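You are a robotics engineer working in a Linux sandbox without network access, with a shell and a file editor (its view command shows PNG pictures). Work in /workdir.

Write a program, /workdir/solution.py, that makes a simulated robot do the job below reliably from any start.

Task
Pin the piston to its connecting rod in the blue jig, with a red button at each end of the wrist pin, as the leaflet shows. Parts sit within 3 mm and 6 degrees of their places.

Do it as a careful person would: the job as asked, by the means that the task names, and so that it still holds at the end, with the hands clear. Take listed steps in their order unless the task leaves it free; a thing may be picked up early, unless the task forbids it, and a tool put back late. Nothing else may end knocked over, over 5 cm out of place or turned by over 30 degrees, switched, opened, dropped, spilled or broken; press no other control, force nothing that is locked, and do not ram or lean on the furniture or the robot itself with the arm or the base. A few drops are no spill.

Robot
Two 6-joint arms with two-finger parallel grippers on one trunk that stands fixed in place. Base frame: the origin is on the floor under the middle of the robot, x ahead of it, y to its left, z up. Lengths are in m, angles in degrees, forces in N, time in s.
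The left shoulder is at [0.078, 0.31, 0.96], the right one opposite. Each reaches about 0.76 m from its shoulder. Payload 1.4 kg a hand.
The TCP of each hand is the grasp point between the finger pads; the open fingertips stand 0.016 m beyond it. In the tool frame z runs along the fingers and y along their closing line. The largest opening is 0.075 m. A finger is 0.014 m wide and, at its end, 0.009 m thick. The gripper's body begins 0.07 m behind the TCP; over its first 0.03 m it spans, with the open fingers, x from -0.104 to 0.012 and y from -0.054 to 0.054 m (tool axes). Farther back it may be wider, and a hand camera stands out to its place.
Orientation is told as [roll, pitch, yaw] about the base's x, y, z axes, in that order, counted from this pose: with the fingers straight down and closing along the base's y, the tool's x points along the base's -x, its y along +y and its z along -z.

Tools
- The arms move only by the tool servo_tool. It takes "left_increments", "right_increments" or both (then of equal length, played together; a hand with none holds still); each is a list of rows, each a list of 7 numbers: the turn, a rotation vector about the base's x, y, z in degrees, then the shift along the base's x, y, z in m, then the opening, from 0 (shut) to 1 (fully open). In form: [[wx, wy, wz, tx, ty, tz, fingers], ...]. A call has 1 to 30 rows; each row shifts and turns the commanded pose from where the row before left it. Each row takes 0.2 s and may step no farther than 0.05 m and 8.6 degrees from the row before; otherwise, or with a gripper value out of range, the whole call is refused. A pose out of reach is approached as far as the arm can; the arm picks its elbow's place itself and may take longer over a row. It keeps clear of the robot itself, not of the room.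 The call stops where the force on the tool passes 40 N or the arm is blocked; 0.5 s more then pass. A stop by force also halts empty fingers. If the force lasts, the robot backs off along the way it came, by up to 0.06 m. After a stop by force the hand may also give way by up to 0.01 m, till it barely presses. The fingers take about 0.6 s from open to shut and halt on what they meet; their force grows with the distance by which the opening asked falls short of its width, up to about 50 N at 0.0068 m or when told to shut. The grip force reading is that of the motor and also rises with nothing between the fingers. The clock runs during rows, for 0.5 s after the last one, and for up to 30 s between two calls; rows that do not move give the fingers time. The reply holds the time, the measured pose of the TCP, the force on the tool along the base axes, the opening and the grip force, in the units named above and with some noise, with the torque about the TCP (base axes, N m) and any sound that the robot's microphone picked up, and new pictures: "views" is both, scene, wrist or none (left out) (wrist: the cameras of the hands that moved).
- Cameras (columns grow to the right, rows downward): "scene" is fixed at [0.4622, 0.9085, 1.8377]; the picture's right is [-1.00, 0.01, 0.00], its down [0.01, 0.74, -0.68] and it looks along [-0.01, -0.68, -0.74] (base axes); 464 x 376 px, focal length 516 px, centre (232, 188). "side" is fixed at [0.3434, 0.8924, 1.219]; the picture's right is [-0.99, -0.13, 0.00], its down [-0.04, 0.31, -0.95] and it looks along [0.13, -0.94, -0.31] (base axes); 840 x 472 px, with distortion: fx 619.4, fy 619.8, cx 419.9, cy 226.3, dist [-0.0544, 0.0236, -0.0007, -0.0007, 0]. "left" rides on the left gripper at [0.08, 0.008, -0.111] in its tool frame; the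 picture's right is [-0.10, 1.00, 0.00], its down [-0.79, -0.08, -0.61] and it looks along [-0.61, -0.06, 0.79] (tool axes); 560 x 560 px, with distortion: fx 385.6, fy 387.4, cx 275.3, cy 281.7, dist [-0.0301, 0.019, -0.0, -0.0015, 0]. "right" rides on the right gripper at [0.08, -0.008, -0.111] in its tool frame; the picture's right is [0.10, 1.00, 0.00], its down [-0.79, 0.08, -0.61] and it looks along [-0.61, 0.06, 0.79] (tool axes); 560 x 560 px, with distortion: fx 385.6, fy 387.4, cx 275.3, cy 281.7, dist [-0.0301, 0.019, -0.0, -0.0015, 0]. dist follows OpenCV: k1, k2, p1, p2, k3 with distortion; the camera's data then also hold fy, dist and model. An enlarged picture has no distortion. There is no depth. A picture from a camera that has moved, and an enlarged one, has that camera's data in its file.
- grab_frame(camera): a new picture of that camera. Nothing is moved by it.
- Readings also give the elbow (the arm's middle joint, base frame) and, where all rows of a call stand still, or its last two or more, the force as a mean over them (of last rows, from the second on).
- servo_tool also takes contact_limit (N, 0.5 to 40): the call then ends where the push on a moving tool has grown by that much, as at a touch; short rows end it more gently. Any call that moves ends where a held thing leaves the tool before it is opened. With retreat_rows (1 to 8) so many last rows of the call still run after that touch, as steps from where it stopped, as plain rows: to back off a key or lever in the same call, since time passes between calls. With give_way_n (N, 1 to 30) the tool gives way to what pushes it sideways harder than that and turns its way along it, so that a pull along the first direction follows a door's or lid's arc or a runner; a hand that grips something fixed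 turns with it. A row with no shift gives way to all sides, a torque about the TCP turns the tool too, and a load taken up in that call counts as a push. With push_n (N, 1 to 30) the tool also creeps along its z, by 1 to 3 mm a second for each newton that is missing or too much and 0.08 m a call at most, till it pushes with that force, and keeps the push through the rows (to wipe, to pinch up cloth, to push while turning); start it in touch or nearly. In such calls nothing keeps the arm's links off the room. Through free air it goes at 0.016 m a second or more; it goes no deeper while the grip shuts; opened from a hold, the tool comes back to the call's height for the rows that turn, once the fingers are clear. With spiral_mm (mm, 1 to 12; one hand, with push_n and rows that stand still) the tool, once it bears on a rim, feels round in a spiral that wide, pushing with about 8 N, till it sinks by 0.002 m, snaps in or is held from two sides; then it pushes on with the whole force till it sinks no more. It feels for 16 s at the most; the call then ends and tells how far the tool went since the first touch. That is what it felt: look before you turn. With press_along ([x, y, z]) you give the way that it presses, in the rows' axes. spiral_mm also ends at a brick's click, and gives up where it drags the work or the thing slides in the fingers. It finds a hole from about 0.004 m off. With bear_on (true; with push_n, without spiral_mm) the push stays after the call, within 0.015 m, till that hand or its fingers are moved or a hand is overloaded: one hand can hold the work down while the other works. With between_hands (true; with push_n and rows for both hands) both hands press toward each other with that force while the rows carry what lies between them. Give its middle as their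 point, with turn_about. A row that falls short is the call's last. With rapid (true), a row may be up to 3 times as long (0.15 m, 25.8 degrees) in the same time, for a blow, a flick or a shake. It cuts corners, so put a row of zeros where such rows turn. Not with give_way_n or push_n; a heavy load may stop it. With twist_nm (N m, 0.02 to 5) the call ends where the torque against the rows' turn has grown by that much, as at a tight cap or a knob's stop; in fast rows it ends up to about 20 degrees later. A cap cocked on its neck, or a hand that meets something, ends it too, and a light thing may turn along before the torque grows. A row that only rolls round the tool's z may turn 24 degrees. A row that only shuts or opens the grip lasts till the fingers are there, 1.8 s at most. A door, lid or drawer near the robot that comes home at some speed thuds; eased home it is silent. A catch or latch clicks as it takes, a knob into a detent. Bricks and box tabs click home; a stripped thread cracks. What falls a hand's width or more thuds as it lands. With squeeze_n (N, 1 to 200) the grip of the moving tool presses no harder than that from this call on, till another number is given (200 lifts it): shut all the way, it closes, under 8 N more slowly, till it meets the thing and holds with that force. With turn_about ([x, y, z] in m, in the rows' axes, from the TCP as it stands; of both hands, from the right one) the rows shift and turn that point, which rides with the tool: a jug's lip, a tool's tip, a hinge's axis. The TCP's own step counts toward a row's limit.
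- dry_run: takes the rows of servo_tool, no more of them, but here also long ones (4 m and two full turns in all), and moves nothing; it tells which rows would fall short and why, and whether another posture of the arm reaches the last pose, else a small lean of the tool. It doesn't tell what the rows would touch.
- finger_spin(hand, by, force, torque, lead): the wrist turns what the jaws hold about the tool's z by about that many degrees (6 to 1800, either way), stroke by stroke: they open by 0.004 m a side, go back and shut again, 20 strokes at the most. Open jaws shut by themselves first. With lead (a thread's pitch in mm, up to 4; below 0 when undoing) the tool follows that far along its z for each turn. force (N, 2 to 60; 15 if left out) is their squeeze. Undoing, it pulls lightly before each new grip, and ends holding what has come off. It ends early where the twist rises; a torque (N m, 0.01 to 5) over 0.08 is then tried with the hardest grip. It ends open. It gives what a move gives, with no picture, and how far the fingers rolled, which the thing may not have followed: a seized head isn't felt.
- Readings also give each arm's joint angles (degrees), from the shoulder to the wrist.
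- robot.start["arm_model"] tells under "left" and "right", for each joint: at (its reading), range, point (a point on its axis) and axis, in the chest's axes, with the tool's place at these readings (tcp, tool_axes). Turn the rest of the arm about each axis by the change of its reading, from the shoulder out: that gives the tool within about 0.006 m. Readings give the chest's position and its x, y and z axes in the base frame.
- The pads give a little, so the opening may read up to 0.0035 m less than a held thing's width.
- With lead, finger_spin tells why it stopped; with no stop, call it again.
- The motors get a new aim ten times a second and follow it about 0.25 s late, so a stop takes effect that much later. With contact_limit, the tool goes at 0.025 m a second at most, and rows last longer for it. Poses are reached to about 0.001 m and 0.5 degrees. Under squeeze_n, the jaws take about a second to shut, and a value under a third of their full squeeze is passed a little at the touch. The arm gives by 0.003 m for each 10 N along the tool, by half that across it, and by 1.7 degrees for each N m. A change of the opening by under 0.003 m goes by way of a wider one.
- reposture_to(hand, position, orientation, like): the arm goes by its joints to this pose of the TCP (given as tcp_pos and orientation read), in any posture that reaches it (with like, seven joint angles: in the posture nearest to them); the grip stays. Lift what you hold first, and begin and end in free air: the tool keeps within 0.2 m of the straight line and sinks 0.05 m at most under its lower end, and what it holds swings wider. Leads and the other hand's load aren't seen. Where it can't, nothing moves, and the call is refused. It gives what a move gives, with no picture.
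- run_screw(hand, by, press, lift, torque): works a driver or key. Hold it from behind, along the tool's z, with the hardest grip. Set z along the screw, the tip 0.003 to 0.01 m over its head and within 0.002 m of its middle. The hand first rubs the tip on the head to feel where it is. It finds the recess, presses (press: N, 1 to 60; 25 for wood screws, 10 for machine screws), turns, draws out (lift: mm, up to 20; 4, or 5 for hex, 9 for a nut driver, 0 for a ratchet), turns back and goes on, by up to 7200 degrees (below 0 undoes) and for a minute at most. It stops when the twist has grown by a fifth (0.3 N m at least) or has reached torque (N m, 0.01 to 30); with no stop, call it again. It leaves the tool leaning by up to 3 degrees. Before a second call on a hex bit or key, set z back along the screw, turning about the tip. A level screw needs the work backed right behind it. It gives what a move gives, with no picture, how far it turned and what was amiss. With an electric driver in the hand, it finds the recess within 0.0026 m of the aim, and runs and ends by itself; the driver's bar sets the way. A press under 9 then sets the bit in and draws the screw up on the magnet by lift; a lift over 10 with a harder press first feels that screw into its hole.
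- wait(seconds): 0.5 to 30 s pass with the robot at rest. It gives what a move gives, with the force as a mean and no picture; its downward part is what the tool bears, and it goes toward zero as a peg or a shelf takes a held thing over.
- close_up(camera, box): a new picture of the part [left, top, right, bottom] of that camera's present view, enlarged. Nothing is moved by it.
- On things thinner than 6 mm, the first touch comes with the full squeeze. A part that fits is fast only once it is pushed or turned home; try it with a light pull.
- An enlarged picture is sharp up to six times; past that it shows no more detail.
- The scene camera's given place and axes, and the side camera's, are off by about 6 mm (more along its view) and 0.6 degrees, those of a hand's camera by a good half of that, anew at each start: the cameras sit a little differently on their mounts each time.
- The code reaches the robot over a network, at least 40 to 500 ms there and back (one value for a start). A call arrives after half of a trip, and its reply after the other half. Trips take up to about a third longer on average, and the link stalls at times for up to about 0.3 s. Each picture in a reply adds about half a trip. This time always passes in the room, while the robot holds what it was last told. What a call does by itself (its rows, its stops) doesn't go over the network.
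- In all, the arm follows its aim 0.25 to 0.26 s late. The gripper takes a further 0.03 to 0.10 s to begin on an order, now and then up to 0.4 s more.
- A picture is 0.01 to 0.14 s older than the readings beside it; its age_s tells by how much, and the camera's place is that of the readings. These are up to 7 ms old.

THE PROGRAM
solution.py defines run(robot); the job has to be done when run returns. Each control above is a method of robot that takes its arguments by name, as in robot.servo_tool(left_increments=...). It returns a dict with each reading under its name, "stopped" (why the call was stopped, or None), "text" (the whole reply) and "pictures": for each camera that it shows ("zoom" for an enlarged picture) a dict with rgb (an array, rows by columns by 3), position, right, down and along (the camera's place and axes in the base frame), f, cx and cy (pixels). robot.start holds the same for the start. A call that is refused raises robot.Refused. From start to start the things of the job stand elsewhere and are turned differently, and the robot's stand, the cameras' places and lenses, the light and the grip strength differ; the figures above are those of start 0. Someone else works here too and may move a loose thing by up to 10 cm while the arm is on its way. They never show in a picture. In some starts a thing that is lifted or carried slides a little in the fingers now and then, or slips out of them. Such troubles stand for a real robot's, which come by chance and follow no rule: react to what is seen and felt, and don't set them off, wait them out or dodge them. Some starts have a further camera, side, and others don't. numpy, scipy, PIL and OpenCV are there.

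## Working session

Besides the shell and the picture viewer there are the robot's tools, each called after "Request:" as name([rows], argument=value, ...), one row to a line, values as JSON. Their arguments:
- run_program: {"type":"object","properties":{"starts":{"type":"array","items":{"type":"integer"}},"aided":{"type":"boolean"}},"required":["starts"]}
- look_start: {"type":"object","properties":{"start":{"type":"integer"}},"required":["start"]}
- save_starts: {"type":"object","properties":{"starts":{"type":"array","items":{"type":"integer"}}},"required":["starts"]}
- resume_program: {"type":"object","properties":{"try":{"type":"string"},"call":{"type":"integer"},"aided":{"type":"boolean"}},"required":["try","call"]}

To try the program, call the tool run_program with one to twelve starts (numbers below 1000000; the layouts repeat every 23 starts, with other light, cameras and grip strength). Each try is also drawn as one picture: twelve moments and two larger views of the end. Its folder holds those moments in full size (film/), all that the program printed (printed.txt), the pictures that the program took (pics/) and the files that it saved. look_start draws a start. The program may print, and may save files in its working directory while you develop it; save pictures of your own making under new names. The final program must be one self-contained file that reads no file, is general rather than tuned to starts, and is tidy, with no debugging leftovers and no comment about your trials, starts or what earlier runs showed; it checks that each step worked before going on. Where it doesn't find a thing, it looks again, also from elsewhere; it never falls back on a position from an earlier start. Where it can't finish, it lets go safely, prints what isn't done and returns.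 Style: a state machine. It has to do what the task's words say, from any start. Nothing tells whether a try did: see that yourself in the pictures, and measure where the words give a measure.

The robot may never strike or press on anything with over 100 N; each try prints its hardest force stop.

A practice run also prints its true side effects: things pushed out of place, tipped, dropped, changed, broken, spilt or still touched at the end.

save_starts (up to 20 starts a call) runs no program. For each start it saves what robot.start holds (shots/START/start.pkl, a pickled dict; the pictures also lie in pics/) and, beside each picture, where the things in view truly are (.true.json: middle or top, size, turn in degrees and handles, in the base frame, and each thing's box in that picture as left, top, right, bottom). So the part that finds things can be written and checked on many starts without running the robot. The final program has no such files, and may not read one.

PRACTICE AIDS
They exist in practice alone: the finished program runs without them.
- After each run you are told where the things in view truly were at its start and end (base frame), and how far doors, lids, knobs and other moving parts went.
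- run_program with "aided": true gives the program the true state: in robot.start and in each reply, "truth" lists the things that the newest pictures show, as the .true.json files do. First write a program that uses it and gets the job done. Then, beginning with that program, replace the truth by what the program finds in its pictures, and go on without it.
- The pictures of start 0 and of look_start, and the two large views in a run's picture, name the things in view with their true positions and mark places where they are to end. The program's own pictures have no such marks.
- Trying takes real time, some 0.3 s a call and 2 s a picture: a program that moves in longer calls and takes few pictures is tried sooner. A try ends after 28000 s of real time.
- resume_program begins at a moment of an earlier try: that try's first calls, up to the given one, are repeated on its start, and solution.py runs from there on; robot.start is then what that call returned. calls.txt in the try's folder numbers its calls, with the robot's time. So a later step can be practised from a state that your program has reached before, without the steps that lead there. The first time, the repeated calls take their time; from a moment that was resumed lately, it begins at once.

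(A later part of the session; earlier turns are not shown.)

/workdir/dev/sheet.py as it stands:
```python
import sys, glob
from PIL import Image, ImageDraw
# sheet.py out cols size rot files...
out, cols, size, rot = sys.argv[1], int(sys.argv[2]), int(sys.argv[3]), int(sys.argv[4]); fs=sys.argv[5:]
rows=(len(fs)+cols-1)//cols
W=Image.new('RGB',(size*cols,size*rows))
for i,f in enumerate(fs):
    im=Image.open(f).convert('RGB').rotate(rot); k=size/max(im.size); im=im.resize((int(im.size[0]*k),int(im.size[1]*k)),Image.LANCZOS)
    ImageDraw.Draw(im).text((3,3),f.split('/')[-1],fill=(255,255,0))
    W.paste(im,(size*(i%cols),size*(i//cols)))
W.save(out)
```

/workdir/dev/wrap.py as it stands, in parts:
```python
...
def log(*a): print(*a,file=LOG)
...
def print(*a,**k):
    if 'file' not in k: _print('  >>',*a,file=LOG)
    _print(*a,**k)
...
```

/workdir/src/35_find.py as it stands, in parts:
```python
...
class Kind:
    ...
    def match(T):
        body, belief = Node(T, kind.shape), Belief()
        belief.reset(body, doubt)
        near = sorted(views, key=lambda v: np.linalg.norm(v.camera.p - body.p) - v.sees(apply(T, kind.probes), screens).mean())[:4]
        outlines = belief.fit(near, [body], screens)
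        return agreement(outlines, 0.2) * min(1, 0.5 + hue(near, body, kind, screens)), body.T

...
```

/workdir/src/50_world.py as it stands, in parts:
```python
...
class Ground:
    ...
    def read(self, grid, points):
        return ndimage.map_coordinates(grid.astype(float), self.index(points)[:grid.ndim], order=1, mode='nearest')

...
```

View /workdir/pics/a.png

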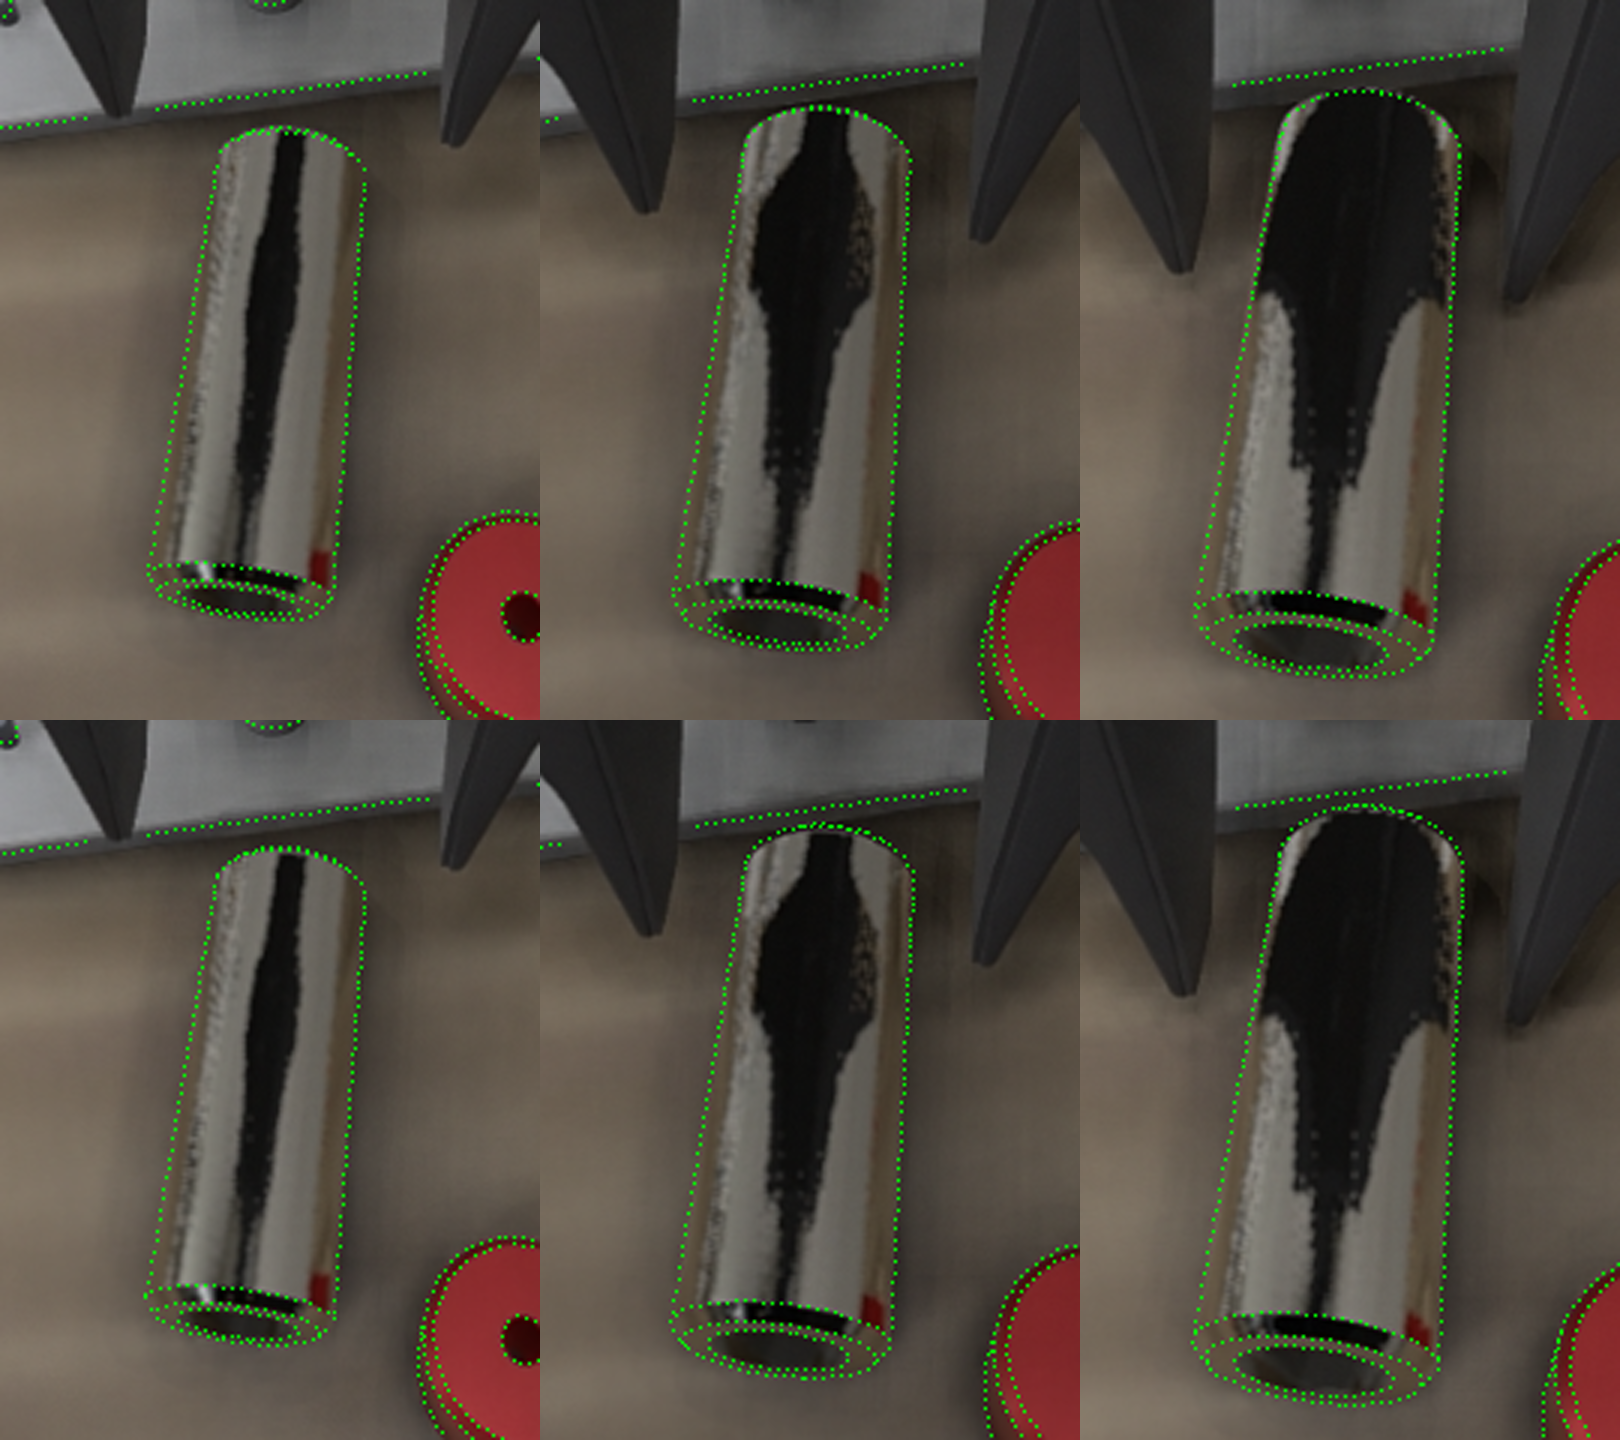

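```bash
cd /workdir; sed -n '/== choose #168/,$p' runs/051_start272/log.txt | cut -c1-220
```

```text
== choose #168 t=579 cpu=136 step 2
== fetch #168 t=579 cpu=136 step 2
  route 0.3s r w23 (0.36 -0.34 lean 0 to -134 back)->(0.50 -0.10 lean 0 to 150 back)
  way r 0.1s to (0.37 -0.34 lean 0 to -134 back) n1 lack 0
  move #170 r want [ -79.8 -117.2  -93.3] left [1.2 0.3 3. ] 0.7d bias [-0.1 -0.5  0.2 -0.1  0.   0.1] F [-3.6 -0.3 -0.1] w38.9
  look #171 0.4s jig0.82/0.2 rod0.78/0.7 
  move #172 r want [ -2.8  -1.7 -28.2] left [ 1.   0.4 -1.9] 0.4d bias [ 0.1 -0.2 -0.1 -0.1 -0.  -0.1] F [-0.8  0.4  0.6] w38.9
  look #173 0.4s jig0.82/0.1 rod0.74/0.6 
  move #174 r want [ -0.4   1.2 -18. ] left [-0.2  0.3  1.1] 0.3d bias [ 0.1 -0.5 -0.   0.2  0.   0. ] F [ 0.3 -0.5  0.3] w38.9
  look #175 0.3s rod0.72/0.6 
    offset depth 312.8 (mouth 36) aside [   0.  -202.5  -52.8] tilt 90.1
  move #178 r want [-0.  0. 50.] left [ 3.  -1.5 -0.7] 0.4d bias [ 0.1 -0.3 -0.1 -0.3 -0.2 -0.1] F [-1.2  1.5 -5.8] w22.9
== carry #178 t=614 cpu=138 step 2
  look #179 0.4s jig0.82/0.2 rod0.70/0.5 
  route 0.3s r w23 (0.36 -0.34 lean 1 to -117 back)->(0.50 -0.10 lean 0 to 136 back)
== present #179 t=614 cpu=138 step 2
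  way r 1.7s to (0.50 -0.16 lean 0 to 136 back) n1 lack 51
  way l 0.1s to (0.24 0.33 lean 12 to -0) n1 lack 0
  move #182 l want [-243.8  351.5  135.1] left [0.9 4.  0.5] 0.7d bias [-0.4  0.3  0.1 -0.1 -0.5 -0.5] F [ 0.4 -0.5 -0.2] w74.8
  way r 1.0s to (0.50 -0.16 lean 0 to 136 back) n3 lack 0
   !! 183 stopped in row 18 (right hand): the held thing left the tool; the commanded pose is now the measured one None
   TEXT 183 heard: thud | stopped in row 18 (right hand): the held thing left the tool; the commanded pose is now the measured one
  move #184 r want [139.8 187.8  29.4] left [121.1 189.7 -41.3] 90.1d bias [ 0.2 -0.5  0.1  0.  -0.2 -0.1] F [0.1 0.1 1.1] w0.0
  >> Setback: the right arm was stopped: stopped in row 18 (right hand): the held thing left the tool; the commanded pose is now the measured one.
== recover #184 t=638 cpu=141 step 2
    offset depth 314.4 (mouth 36) aside [   0.  -186.2   65.3] tilt 90.1
== survey #185 t=640 cpu=141 step 2
  way r 0.1s to (0.24 -0.33 lean 12 to -0) n1 lack 0
  move #187 r want [-139.    16.   137.1] left [2.4 0.3 1.2] 0.4d bias [ 0.5 -0.2 -0.3 -0.1  0.   0.3] F [0.9 0.6 0.8] w75.0
  way l 0.0s to (0.40 0.10 lean 20 to -15) n1 lack 0
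  move #189 l want [ 160.9 -226.    -9.5] left [ 0.6 -0.9  2. ] 0.4d bias [-0.4  0.2 -0.1 -0.1 -0.4 -0.3] F [1.5 0.1 0.8] w74.8
  way l 0.1s to (0.42 0.33 lean 15 to -60) n1 lack 0
  move #192 l want [ 20.4 229.6   3.3] left [ 1.1 -1.5 -1.4] 0.6d bias [-0.   0.5 -0.5  0.2 -0.  -0.1] F [-1.6  0.5 -1.5] w74.8
  way l 0.1s to (0.38 0.14 lean 15 to 55) n1 lack 0
  move #196 l want [ -39.2 -191.7  -11.4] left [-0.2  1.1  0. ] 0.8d bias [-0.3 -0.3  0.5 -0.5 -0.4 -0.3] F [ 0.2 -0.2  0.1] w74.8
  way l 0.1s to (0.27 0.08 lean 5 to -10) n1 lack 0
  move #199 l want [-112.1  -58.2   -9.3] left [ 2.  -0.7  0.6] 0.5d bias [-0.5  0.2 -0.4 -0.  -0.5 -0.5] F [ 0.4  0.3 -0.1] w74.8
  way l 0.1s to (0.27 0.36 lean 0 to -32) n1 lack 0
  move #202 l want [ -0.7 279.7  20.2] left [ 1.  -1.1 -0.4] 0.4d bias [ 0.1  0.2 -0.1  0.  -0.2  0.1] F [ 0.8 -0.8  0.1] w74.8
  way l 0.0s to (0.24 0.33 lean 12 to -0) n1 lack 0
  move #204 l want [-28.  -29.6  10.4] left [-0.6  0.6 -2.6] 0.4d bias [-0.2  0.4  0.  -0.1 -0.1 -0. ] F [-0.4 -0.6  0.1] w74.8
  way r 0.1s to (0.40 -0.10 lean 20 to 15) n1 lack 0
  move #206 r want [162.4 230.3  -8.8] left [ 3.5 -1.8  0.3] 0.5d bias [ 0.2 -0.1 -0.5 -0.3  0.2 -0.2] F [1.2 0.4 0.7] w75.0
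  way r 0.1s to (0.42 -0.33 lean 15 to 60) n1 lack 0
  move #209 r want [  23.5 -230.6    1.3] left [-1.7  0.   0.9] 0.7d bias [ 0.1 -0.  -0.5  0.3 -0.2 -0.2] F [-0.2  0.2 -0.4] w75.0
  way r 0.2s to (0.38 -0.14 lean 15 to -55) n1 lack 0
  move #213 r want [-41.2 189.1 -10.1] left [2.3 0.3 1.1] 0.9d bias [ 0.2  0.3 -0.5  0.2  0.4 -0.5] F [-1.2 -0.6 -0.6] w75.0
  way r 0.1s to (0.27 -0.08 lean 5 to 10) n1 lack 0
  move #216 r want [-108.7   60.3  -11.7] left [-1.  -0.1  0.1] 0.4d bias [ 0.3 -0.2  0.5 -0.5  0.4 -0.4] F [ 1.   0.4 -0.4] w75.0
  way r 0.1s to (0.27 -0.36 lean 0 to -81) n1 lack 0
  move #219 r want [   0.1 -278.8   21.8] left [-0.3  0.2  0.6] 0.7d bias [ 0.2 -0.2 -0.1 -0.2  0.2 -0. ] F [ 0.6 -0.4  0.1] w75.0
  way r 0.1s to (0.24 -0.33 lean 12 to -0) n1 lack 0
  move #221 r want [-31.   30.3   9.6] left [-0.7  0.5 -1.1] 0.4d bias [ 0.2 -0.5  0.5 -0.5  0.1 -0.3] F [ 0.7 -0.2  0.6] w75.0
  stock 36s jig [503.2 -35.2 729.3] up0; strip [353.4 -52.1 731. ] up0; piston [502.6 -34.2 793.5] up0; cradle [356.5  92.6 729.8] up0; button [502.7 -35.  753.7] up1; button [ 369.2 -162.   738.1] up2; pin [428.1  18.9 
== choose #221 t=775 cpu=163 step 2
== fetch #221 t=775 cpu=163 step 2
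  route 0.3s r w23 (0.36 -0.34 lean 0 to -124 back)->(0.50 -0.10 lean 0 to -171)
  way r 0.1s to (0.36 -0.34 lean 0 to -124 back) n1 lack 0
  move #223 r want [ 115.7  -11.9 -209.1] left [ 0.   1.3 -0.7] 0.3d bias [ 0.5 -0.5  0.5 -0.5  0.2 -0.3] F [0.9 0.8 1.3] w38.7
  look #224 0.3s jig0.83/0.2 rod0.78/0.7 
  move #225 r want [ -1.8  -1.1 -33.3] left [-0.   1.4 -1.2] 0.1d bias [ 0.3 -0.2  0.3 -0.5  0.2 -0.3] F [ 0.1  0.6 -0.1] w38.7
  look #226 0.3s jig0.81/0.1 rod0.75/0.7 
  move #227 r want [ -0.9  -0.8 -18.2] left [ 0.5 -0.5 -0.3] 0.1d bias [ 0.1 -0.2  0.2 -0.4  0.1 -0.5] F [-0.7 -0.9 -0.3] w38.7
  look #228 0.5s rod0.73/0.6 
    offset depth 314.6 (mouth 36) aside [   0.  -210.7  -52.7] tilt 91.7
  move #231 r want [-0.  0. 50.] left [ 1.5 -1.4  0.8] 0.5d bias [ 0.1 -0.5  0.4 -0.5  0.2 -0.2] F [ 0.3  0.4 -6.3] w23.2
== carry #231 t=828 cpu=164 step 2
  look #232 0.7s jig0.83/0.2 rod0.71/0.5 
  route 0.4s r w23 (0.35 -0.34 lean 1 to -123 back)->(0.50 -0.10 lean 0 to -145)
== present #232 t=828 cpu=165 step 2
  way r 0.9s to (0.50 -0.16 lean 0 to -145) n3 lack 0
  move #235 r want [147.8 184.7  28.9] left [ 0.6  0.  -0.9] 0.1d bias [ 0.1 -0.5  0.5 -0.4 -0.1 -0.5] F [ 0.5  0.2 -6.8] w22.8
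  way l 0.2s to (0.18 0.02 lean 38 to -15) n1 lack 0
  move #238 l want [ -62.2 -311.5   44.6] left [-0.1  0.3  2.1] 0.8d bias [-0.4 -0.1  0.1 -0.4 -0.5 -0.4] F [-0.1  0.1 -0.3] w74.8
  look #240 1.5s jig0.77/0.9 str0.76/0.9 pis0.73/0.9 cra0.78/0.2 but0.79/2.0 pin0.77/1.0 rod0.69/1.4 
  look #242 1.4s jig0.79/0.7 str0.85/0.1 pis0.78/0.9 but0.78/1.4 pin0.77/0.8 rod0.69/1.3 
    offset depth 55.9 (mouth 36) aside [ 0.  -1.8 35.3] tilt 8.9
  move #244 r want [  2.1   8.1 -24.7] left [-1.  -1.7 -1.4] 0.3d bias [ 0.1 -0.5  0.5 -0.5 -0.  -0.3] F [-0.3  0.1 -6.7] w22.8
  look #246 1.1s jig0.80/0.6 pis0.79/0.9 but0.78/1.0 pin0.77/0.8 rod0.69/1.2 
    offset depth 47.3 (mouth 36) aside [ 0.  -1.8  1.2] tilt 0.8
  move #247 r want [ 1.2 -1.1 -0.5] left [-2.6 -2.3 -2. ] 0.5d bias [-0.  -0.  -0.   0.1 -0.1 -0.5] F [ 6.   1.6 -5.7] w22.8
  look #249 1.3s jig0.80/0.6 pis0.79/0.9 but0.78/0.9 pin0.76/0.8 rod0.69/1.3 
    offset depth 52.4 (mouth 36) aside [0.  1.  3.4] tilt 1.4
  move #250 r want [-0.3  4.3 -2. ] left [ 0.5  1.4 -1.3] 0.4d bias [ 0.   0.4 -0.5  0.  -0.4 -0.4] F [-0.3 -1.3 -5.6] w22.8
  look #252 0.9s jig0.80/0.6 pis0.79/0.9 but0.79/0.9 pin0.77/0.8 rod0.67/1.3 
    offset depth 51.2 (mouth 36) aside [ 0.  -0.5  2.6] tilt 1.0
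  move #253 r want [ 0.6  2.9 -1.6] left [-1.5  0.8 -2.7] 0.6d bias [ 0.1  0.5 -0.2 -0.1 -0.5  0. ] F [-0.8 -0.3 -3.8] w22.8
  look #255 1.0s jig0.80/0.6 pis0.79/0.9 but0.79/0.9 pin0.78/0.8 rod0.68/1.3 
    offset depth 49.1 (mouth 36) aside [ 0.  -0.4  4.4] tilt 1.5
  move #256 r want [ 0.1  0.9 -2.8] left [-1.7 -0.3 -0.8] 0.3d bias [ 0.2  0.2  0.3 -0.5 -0.4 -0.3] F [ 2.9  2.3 -3.5] w22.8
  look #258 2.1s jig0.80/0.6 pis0.79/0.9 but0.79/0.9 pin0.78/0.8 rod0.66/1.3 
    offset depth 48.8 (mouth 36) aside [0.  0.2 1. ] tilt 0.5
== slide #258 t=902 cpu=176 step 2
  move #259 r want [ 0.2  7.4 -0.6] left [-0.4  1.8 -1.5] 0.5d bias [ 0.2  0.2  0.3 -0.5 -0.5 -0.4] F [ 0.4  0.6 -3. ] w22.8
  look #261 1.4s jig0.81/0.6 pis0.79/0.9 but0.80/1.0 pin0.77/0.8 rod0.66/1.1 
    offset depth 44.6 (mouth 36) aside [0.  2.7 0.2] tilt 0.5
  move #262 r want [-2.4  3.3  0.2] left [-0.6  0.3  0.2] 0.2d bias [ 0.2  0.5 -0.3  0.  -0.4 -0.2] F [-1.4 -1.5 -3.8] w22.8
  look #264 2.5s jig0.80/0.6 pis0.79/0.9 but0.80/1.1 pin0.77/0.8 rod0.68/1.1 
    offset depth 41.6 (mouth 36) aside [0.  1.  0.1] tilt 0.5
  move #265 r want [-1.1  0.3  0.4] left [-1.4 -0.1 -1.5] 0.2d bias [ 0.3  0.1  0.5 -0.5 -0.4 -0.2] F [-3.3 -1.6 -4. ] w22.7
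  look #267 3.8s jig0.80/0.6 pis0.78/0.9 but0.80/1.1 pin0.78/0.8 rod0.65/1.1 
    offset depth 40.4 (mouth 36) aside [0.  0.4 2. ] tilt 1.1
  move #268 r want [-0.6 -0.8 -0.9] left [-0.9  0.1  1.9] 0.2d bias [ 0.2  0.   0.1  0.1 -0.5 -0.3] F [ 0.7 -0.4 -4.7] w22.7
  look #270 2.9s jig0.80/0.6 pis0.79/0.9 but0.80/1.1 pin0.77/0.8 rod0.68/1.0 
    offset depth 40.4 (mouth 36) aside [ 0.   0.3 -0.2] tilt 0.4
  move #271 r want [-0.4 -0.9  0.6] left [-1.8 -1.9  0.8] 0.1d bias [ 0.2 -0.2  0.5 -0.1 -0.3 -0.3] F [ 0.8  0.7 -4.8] w22.7
  look #273 3.4s jig0.79/0.6 pis0.78/0.9 but0.80/1.1 pin0.76/0.8 rod0.74/1.0 
    offset depth 40.4 (mouth 36) aside [0.  0.9 0.4] tilt 0.7
  move #274 r want [-0.9 14.5  0.3] left [-1.6  0.7 -1.2] 0.5d bias [ 0.2 -0.2  0.5 -0.2 -0.5 -0.2] F [-7.2 -3.2 -4.5] w22.8
  look #276 2.9s jig0.79/0.5 pis0.79/1.1 but0.79/1.3 pin0.77/0.8 rod0.79/0.8 
    offset depth 29.4 (mouth 36) aside [0.  1.7 1.4] tilt 0.9
  move #277 r want [-1.3  3.6 -0.5] left [ 0.5 -2.1  0.2] 0.6d bias [ 0.2  0.1 -0.1  0.4 -0.5  0.2] F [ 1.9  0.8 -3.9] w22.7
  look #279 2.9s jig0.80/0.5 pis0.79/1.1 but0.81/1.3 pin0.77/0.8 rod0.80/0.7 
    offset depth 25.2 (mouth 36) aside [ 0.  -0.5  1.1] tilt 1.0
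  >> Setback: the right arm cannot reach its aim.
== recover #279 t=946 cpu=185 step 2
    offset depth 24.6 (mouth 36) aside [ 0.  -1.1  0.3] tilt 1.0
  move #281 r want [ -0.  -23.7   0.4] left [-0.5 -3.6 -1.1] 0.3d bias [ 0.3  0.   0.1  0.2 -0.3  0.2] F [-0.4  1.2 -4.7] push [0. 0. 0.] w22.7
  move #282 r want [ 0.2  3.2 19.7] left [-0.4 -2.6  2. ] 0.4d bias [ 0.2 -0.5  0.5  0.   0.1 -0. ] F [ 4.3  1.9 -3.8] w22.7
== carry #282 t=961 cpu=185 step 2
  look #283 0.5s jig0.76/0.2 pis0.84/0.1 but0.79/0.9 rod0.63/0.6 
  route 0.5s r w23 (0.50 -0.14 lean 18 to -94)->(0.31 -0.25 lean 28 to -81) | r w25 (0.31 -0.28 lean 10 to 100)->(0.50 -0.13 lean 10 to 89)
== park #283 t=961 cpu=186 step 2
  way r 0.8s to (0.31 -0.25 lean 28 to -81) n3 lack 0
  move #287 r want [-195.5 -111.4  -20.7] left [ 2.6  0.8 -2.1] 1.4d bias [ 0.4 -0.3  0.1 -0.1 -0.4  0.4] F [ 0.2  1.4 -3.7] w22.7
  look #288 3.1s rod0.14/0.7 
  >> Setback: the rod has turned in the fingers.
== recover #288 t=984 cpu=188 step 2
    offset depth 170.5 (mouth 36) aside [   0.  -204.5   32.9] tilt 30.1
  move #290 r want [-0.8  5.  19.4] left [ 0.6 -4.6  2.1] 1.1d bias [ 0.2 -0.5  0.1  0.1  0.5 -0.2] F [ 0.6 -0.5 -6.2] w22.7
== carry #290 t=993 cpu=188 step 2
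  look #291 0.7s but0.61/0.1 rod0.74/0.9 
  >> Setback: no grip that is within reach leads to the jig.
== recover #291 t=993 cpu=190 step 2
    offset depth 164.3 (mouth 36) aside [   0.  -202.6   53.4] tilt 33.9
  move #293 r want [-0.7  4.8 19.4] left [ 0.9 -0.2  0.2] 0.2d bias [ 0.5 -0.3 -0.1  0.5  0.5  0.2] F [-0.3  0.6 -5.4] w22.7
== put_back #293 t=1003 cpu=190 step 2
  way r 2.4s to (0.36 -0.34 lean 1 to -86) n3 lack 38
  way l 0.1s to (0.24 0.33 lean 12 to 0) n1 lack 0
  move #296 l want [ 61.6 313.9 -44.2] left [ 1.2 -0.2 -0.2] 0.6d bias [-0.2  0.4 -0.2 -0.1 -0.2  0.1] F [-0.2 -0.4  1.2] w74.8
  way r 2.8s to (0.36 -0.34 lean 1 to -86) n3 lack 38
  >> Setback: the right arm has no free way.
== recover #296 t=1020 cpu=194 step 2
    offset depth 159.3 (mouth 36) aside [   0.  -204.3   72.8] tilt 34.1
  move #298 r want [-0.7  4.7 19.4] left [ 1.7 -0.2  0.2] 0.3d bias [ 0.5  0.  -0.5  0.5  0.5  0.3] F [-0.7 -1.  -6.6] w22.7
== put_back #298 t=1029 cpu=195 step 2
  way r 4.0s to (0.36 -0.34 lean 1 to -86) n3 lack 38
  way r 3.1s to (0.36 -0.34 lean 1 to -86) n3 lack 38
  >> Setback: the right arm has no free way.
== recover #298 t=1029 cpu=199 step 2
    offset depth 154.6 (mouth 36) aside [   0.  -206.8   92.3] tilt 34.4
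  move #300 r want [-0.7  4.7 19.4] left [-0.7 -0.6  0.9] 0.4d bias [ 0.4 -0.4 -0.2  0.4  0.4  0.3] F [-0.4  0.4 -6.6] w22.7
== put_back #300 t=1041 cpu=199 step 2
  way r 4.5s to (0.36 -0.34 lean 1 to -86) n3 lack 38
  way r 3.8s to (0.36 -0.34 lean 1 to -86) n3 lack 38
  >> Setback: the right arm has no free way.
== recover #300 t=1041 cpu=203 step 2
end 300 1041.1 203.133884621
```

View /workdir/runs/051_start272/film.png

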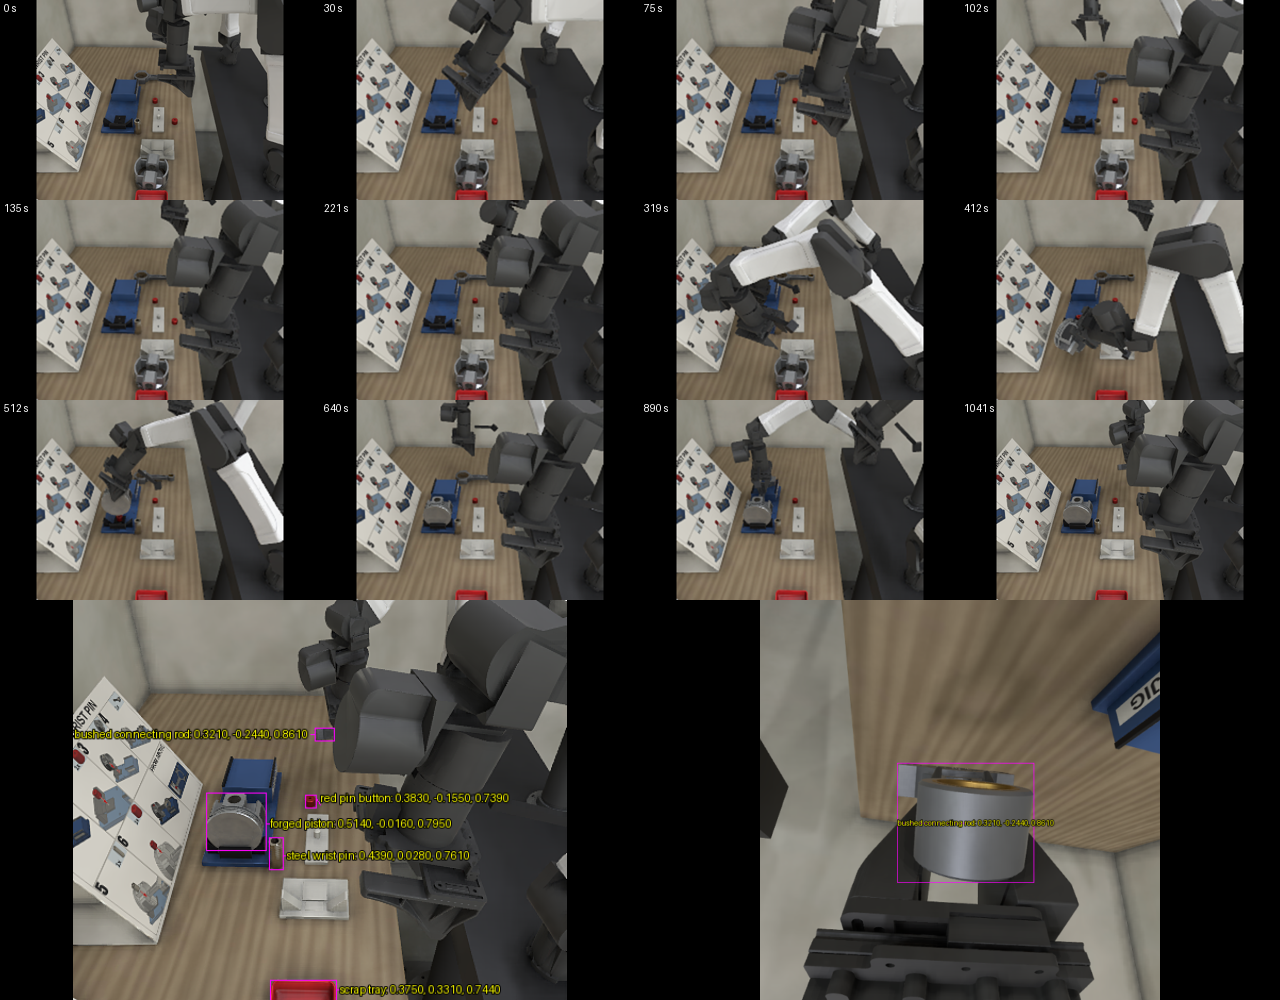

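```bash
cd /workdir; python3 - <<'E'
import glob,re
for f in sorted(glob.glob('runs/0[345]*/log.txt')):
    L=open(f).read().split('\n'); step=None; out=[]; tilts=[]
    for l in L:
        m=re.match(r'== (\w+) #\d+ .*step (\d)',l)
        if m: st,step=m.group(1),int(m.group(2))
        if step==2:
            if 'route' in l and st=='fetch': out.append('['+' | '.join(re.findall(r'[lr] w\d+',l))+']')
            if 'Setback' in l: out.append('SB:'+l.split('Setback:')[1][:32])
            if st=='present' and 'offset' in l and (not out or not out[-1].startswith('t')): out.append('t'+l.split('tilt ')[1])
    if out: print(f[5:-8], int(f.split('start')[1].split('/')[0])%23, *out)
E
```

```text
030_start99 7 [r w50]
034_start119 4 [r w50] t1.6
034_start124 9 [r w50] t1.1
034_start132 17 [r w50] t0.4
034_start137 22 [l w25] t1.4
036_start138 0 [r w25 | r w50] [r w50] t1.3
036_start140 2 [r w50] t1.0
036_start143 5 [r w50] t11.4
036_start144 6 [r w25] t1.2 SB: the rod does not sit right. [r w25]
036_start154 16 [r w50] t1.4
037_start162 1 [r w25 | r w50] [r w50] t1.2
037_start164 3 [r w25] t1.9 SB: the rod does not sit right. [r w25] SB: the rod does not sit right. [r w25] SB: the rod does not sit right. [r w25] SB: the rod does not sit right. [r w25] SB: the rod does not sit right. [r w25] SB: the rod does not sit right.
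037_start168 7 [r w50] t1.3
037_start169 8 [r w25] t0.5
037_start171 10 [r w25] t2.1
037_start172 11 [r w25 | r w25] [r w25] t0.5
037_start173 12 [r w50] t0.7
037_start174 13 [r w25] SB: the rod is not where it was exp [r w25] t0.3
037_start175 14 [r w50] t1.2
037_start176 15 [r w25] t2.2
037_start179 18 [l w50] t0.7
037_start180 19 [r w23] t0.5
038_start187 3 [r w25 | r w50] SB: the right arm was stopped: stop [r w25 | r w50] [r w50] t4.1
038_start188 4 [r w50] t1.3
038_start189 5 [r w50] t0.9
038_start191 7 [r w50] SB: the right arm was stopped: stop SB: no rod was found. SB: no rod was found. SB: no rod was found. SB: no rod was found. SB: no rod was found. SB: no rod was found. SB: no rod was found. SB: no rod was found. SB: no rod was found.
038_start192 8 [r w25] t0.5
038_start195 11 [r w25 | r w25] [r w25] t0.7
038_start197 13 [r w25] t0.9
038_start200 16 [r w50] t1.4
038_start203 19 [r w23] SB: the right arm was stopped: stop [r w23] t2.6
038_start204 20 [r w25 | l w50] [l w50] t3.1 SB: the rod does not sit right. [r w50] SB: the right arm was stopped: stop SB: the right arm was stopped: stop SB: the right arm was stopped: stop SB: the right arm was stopped: stop SB: the right arm was stopped: stop SB: the right arm was stopped: stop SB: the right arm was stopped: stop SB: the right arm was stopped: stop SB: the right arm was stopped: stop SB: the right arm was stopped: stop
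038_start205 21 [r w25 | r w50] [r w50] t1.4
038_start206 22 [l w25] t0.8
043_start191 7 [r w50] t0.5
044_start207 0 [r w25 | r w50] [r w50] t1.2
044_start208 1 [r w25 | r w50] [r w50] t5.6
044_start212 5 [r w50] t1.1
044_start214 7 [r w50] t1.3
044_start215 8 [r w25] t0.8
044_start221 14 [r w50] SB: the rod has moved. [r w50] t1.0
044_start223 16 [r w50] t1.8
044_start225 18 [r w25 | r w50] [r w50] t4.1
044_start226 19 [r w23] t0.9
044_start227 20 [r w25 | r w50] SB: the right arm was stopped: stop [r w50] SB: the right arm was stopped: stop [r w50] SB: the right arm was stopped: stop t1.1 SB: the right arm was stopped: stop SB: the right arm was stopped: stop SB: the right arm was stopped: stop [r w50] SB: the right arm was stopped: stop [r w50] t1.0 SB: the right arm was stopped: stop t0.5 SB: the right arm was stopped: stop t0.2 SB: the right arm was stopped: stop
044_start228 21 [r w25 | r w50] [r w50] t1.0
044_start229 22 [r w50] t1.2
046_start230 0 [r w25 | r w50] SB: the rod has moved. [r w50] t1.9
046_start231 1 [r w25 | r w50] [r w50] t1.3
046_start232 2 [r w50] t1.6
046_start233 3 [r w25 | r w50] [r w50] t1.4
046_start234 4 [r w50] t8.8
046_start238 8 [r w25] t1.3 SB: SVD did not converge. t0.3
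046_start239 9 [r w50] SB: the rod is not where it was exp [r w50] t1.5
046_start240 10 [r w50] t1.0
046_start244 14 [r w50] t1.1
046_start250 20 [r w25 | r w50] [r w50] t1.6
046_start251 21 [r w25 | r w50] [r w50] t1.6
046_start273 20 [r w25 | r w50] [r w50] t1.3
047_start235 5 [r w50] t1.4
047_start236 6 [r w50] t1.0
047_start237 7 [r w50] t1.6
047_start241 11 [r w25 | r w25] [r w25] SB: the right arm was stopped: stop [r w25] SB: the right arm was stopped: stop [r w25] t0.2
047_start242 12 [r w50] SB: the right arm was stopped: stop [r w50] t1.4
047_start245 15 [r w50] t1.4
047_start246 16 [r w50] SB: test drop. [r w50] t0.8
047_start247 17 [r w50] SB: test drop. [r w50] t1.1
047_start248 18 [r w25 | r w50] [r w50] t5.6
047_start249 19 [r w23] SB: test drop. [r w50] t0.8
047_start252 22 [r w50] t1.1
050_start253 0 [r w25 | r w50] [r w50] t1.9
050_start254 1 [r w25 | r w50] [r w50] t1.7
050_start255 2 [r w50] SB: the rod is not where it was exp [r w50] SB: the right arm was stopped: stop [r w50] t5.1
050_start256 3 [r w25 | r w50] [r w50] t1.5
050_start257 4 [r w50] t5.2
050_start259 6 [r w50] t0.8
050_start260 7 [r w50] t1.7
051_start261 8 [r w25] t1.2
051_start263 10 [r w50] SB: the right arm was stopped: stop [r w50] t6.9
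051_start266 13 [r w25] t1.2 SB: the rod does not sit right. [r w25]
051_start272 19 [r w23] SB: the right arm was stopped: stop [r w23] t8.9 SB: the right arm cannot reach its  SB: the rod has turned in the finge SB: no grip that is within reach le SB: the right arm has no free way. SB: the right arm has no free way. SB: the right arm has no free way.
051_start278 2 [r w50] t0.7
051_start281 5 [r w50] t8.2
```

```bash
cd /workdir; d=runs/051_start263; e=runs/051_start261; ls $d | grep -E "v35|v395"| tr '\n' ' '; python3 dev/sheet.py pics/a.png 4 480 0 $d/v352_0.jpg $d/v352_1.jpg $d/v357_0.jpg $d/v357_1.jpg $d/v395_0s.jpg $d/v395_3s.jpg $d/v395_5s.jpg $d/v395_8s.jpg $e/v226_0s.jpg $e/v226_3s.jpg $e/v226_5s.jpg $e/v226_8s.jpg; sed -n '/== present #341/,/== survey #357/p' $d/log.txt | cut -c1-200
```

```text
v352_0.jpg v352_1.jpg v357_0.jpg v357_1.jpg v395_0s.jpg v395_1s.jpg v395_2s.jpg v395_3s.jpg v395_4s.jpg v395_5s.jpg v395_6s.jpg v395_7s.jpg v395_8s.jpg v395_9s.jpg == present #341 t=1073 cpu=194 step 4
  way l 0.2s to (0.56 0.02 lean 35 to -30) n3 lack 0
  move #344 l want [242.2 -41.9 106.9] left [-1.1 -0.   3.3] 0.6d bias [-0.  -0.3 -0.1  0.3 -0.1 -0.3] F [ 2.3 -0.9  0.4] w21.8
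  DROP at [566.8  22.  890.2]
  >> Setback: test drop.
== recover #346 t=1097 cpu=194 step 4
    offset depth 55.5 (mouth 19) aside [0.3 1.2 0. ] tilt 0.5
  move #350 l want [-13.2   7.4  47.7] left [-2.1 -0.2 -0.6] 0.2d bias [ 0.  -0.5  0.5  0.1 -0.2 -0.2] F [ 2.4 -2.   0.8] w12.1
== check #350 t=1109 cpu=194 step 4
    offset depth -0.0 (mouth 19) aside [ 0. -0.  0.] tilt 0.0
  look #352 1.0s pis0.74/1.1 rod0.83/0.3 
    offset depth 0.0 (mouth 19) aside [-0.  0.  0.] tilt 0.0
== review #352 t=1109 cpu=196 step 4
  way l 0.2s to (0.49 0.06 lean 48 to -30) n1 lack 0
  move #354 l want [-62.9  29.  -24.2] left [-1.6  0.4 -1. ] 0.3d bias [ 0.  -0.2  0.1  0.2 -0.3 -0.2] F [-0.1  1.1 -0.3] w75.0
== check #355 t=1122 cpu=196 step 4
    offset depth -0.0 (mouth 19) aside [ 0. -0.  0.] tilt 0.0
  look #357 0.7s pis0.75/1.5 rod0.83/0.3 
    offset depth -0.0 (mouth 19) aside [-0.1 -0.   0. ] tilt 0.0
  >> Setback: no button sits in the top of the bore.
== recover #357 t=1122 cpu=198 step 4
== survey #357 t=1122 cpu=198 step 4
```

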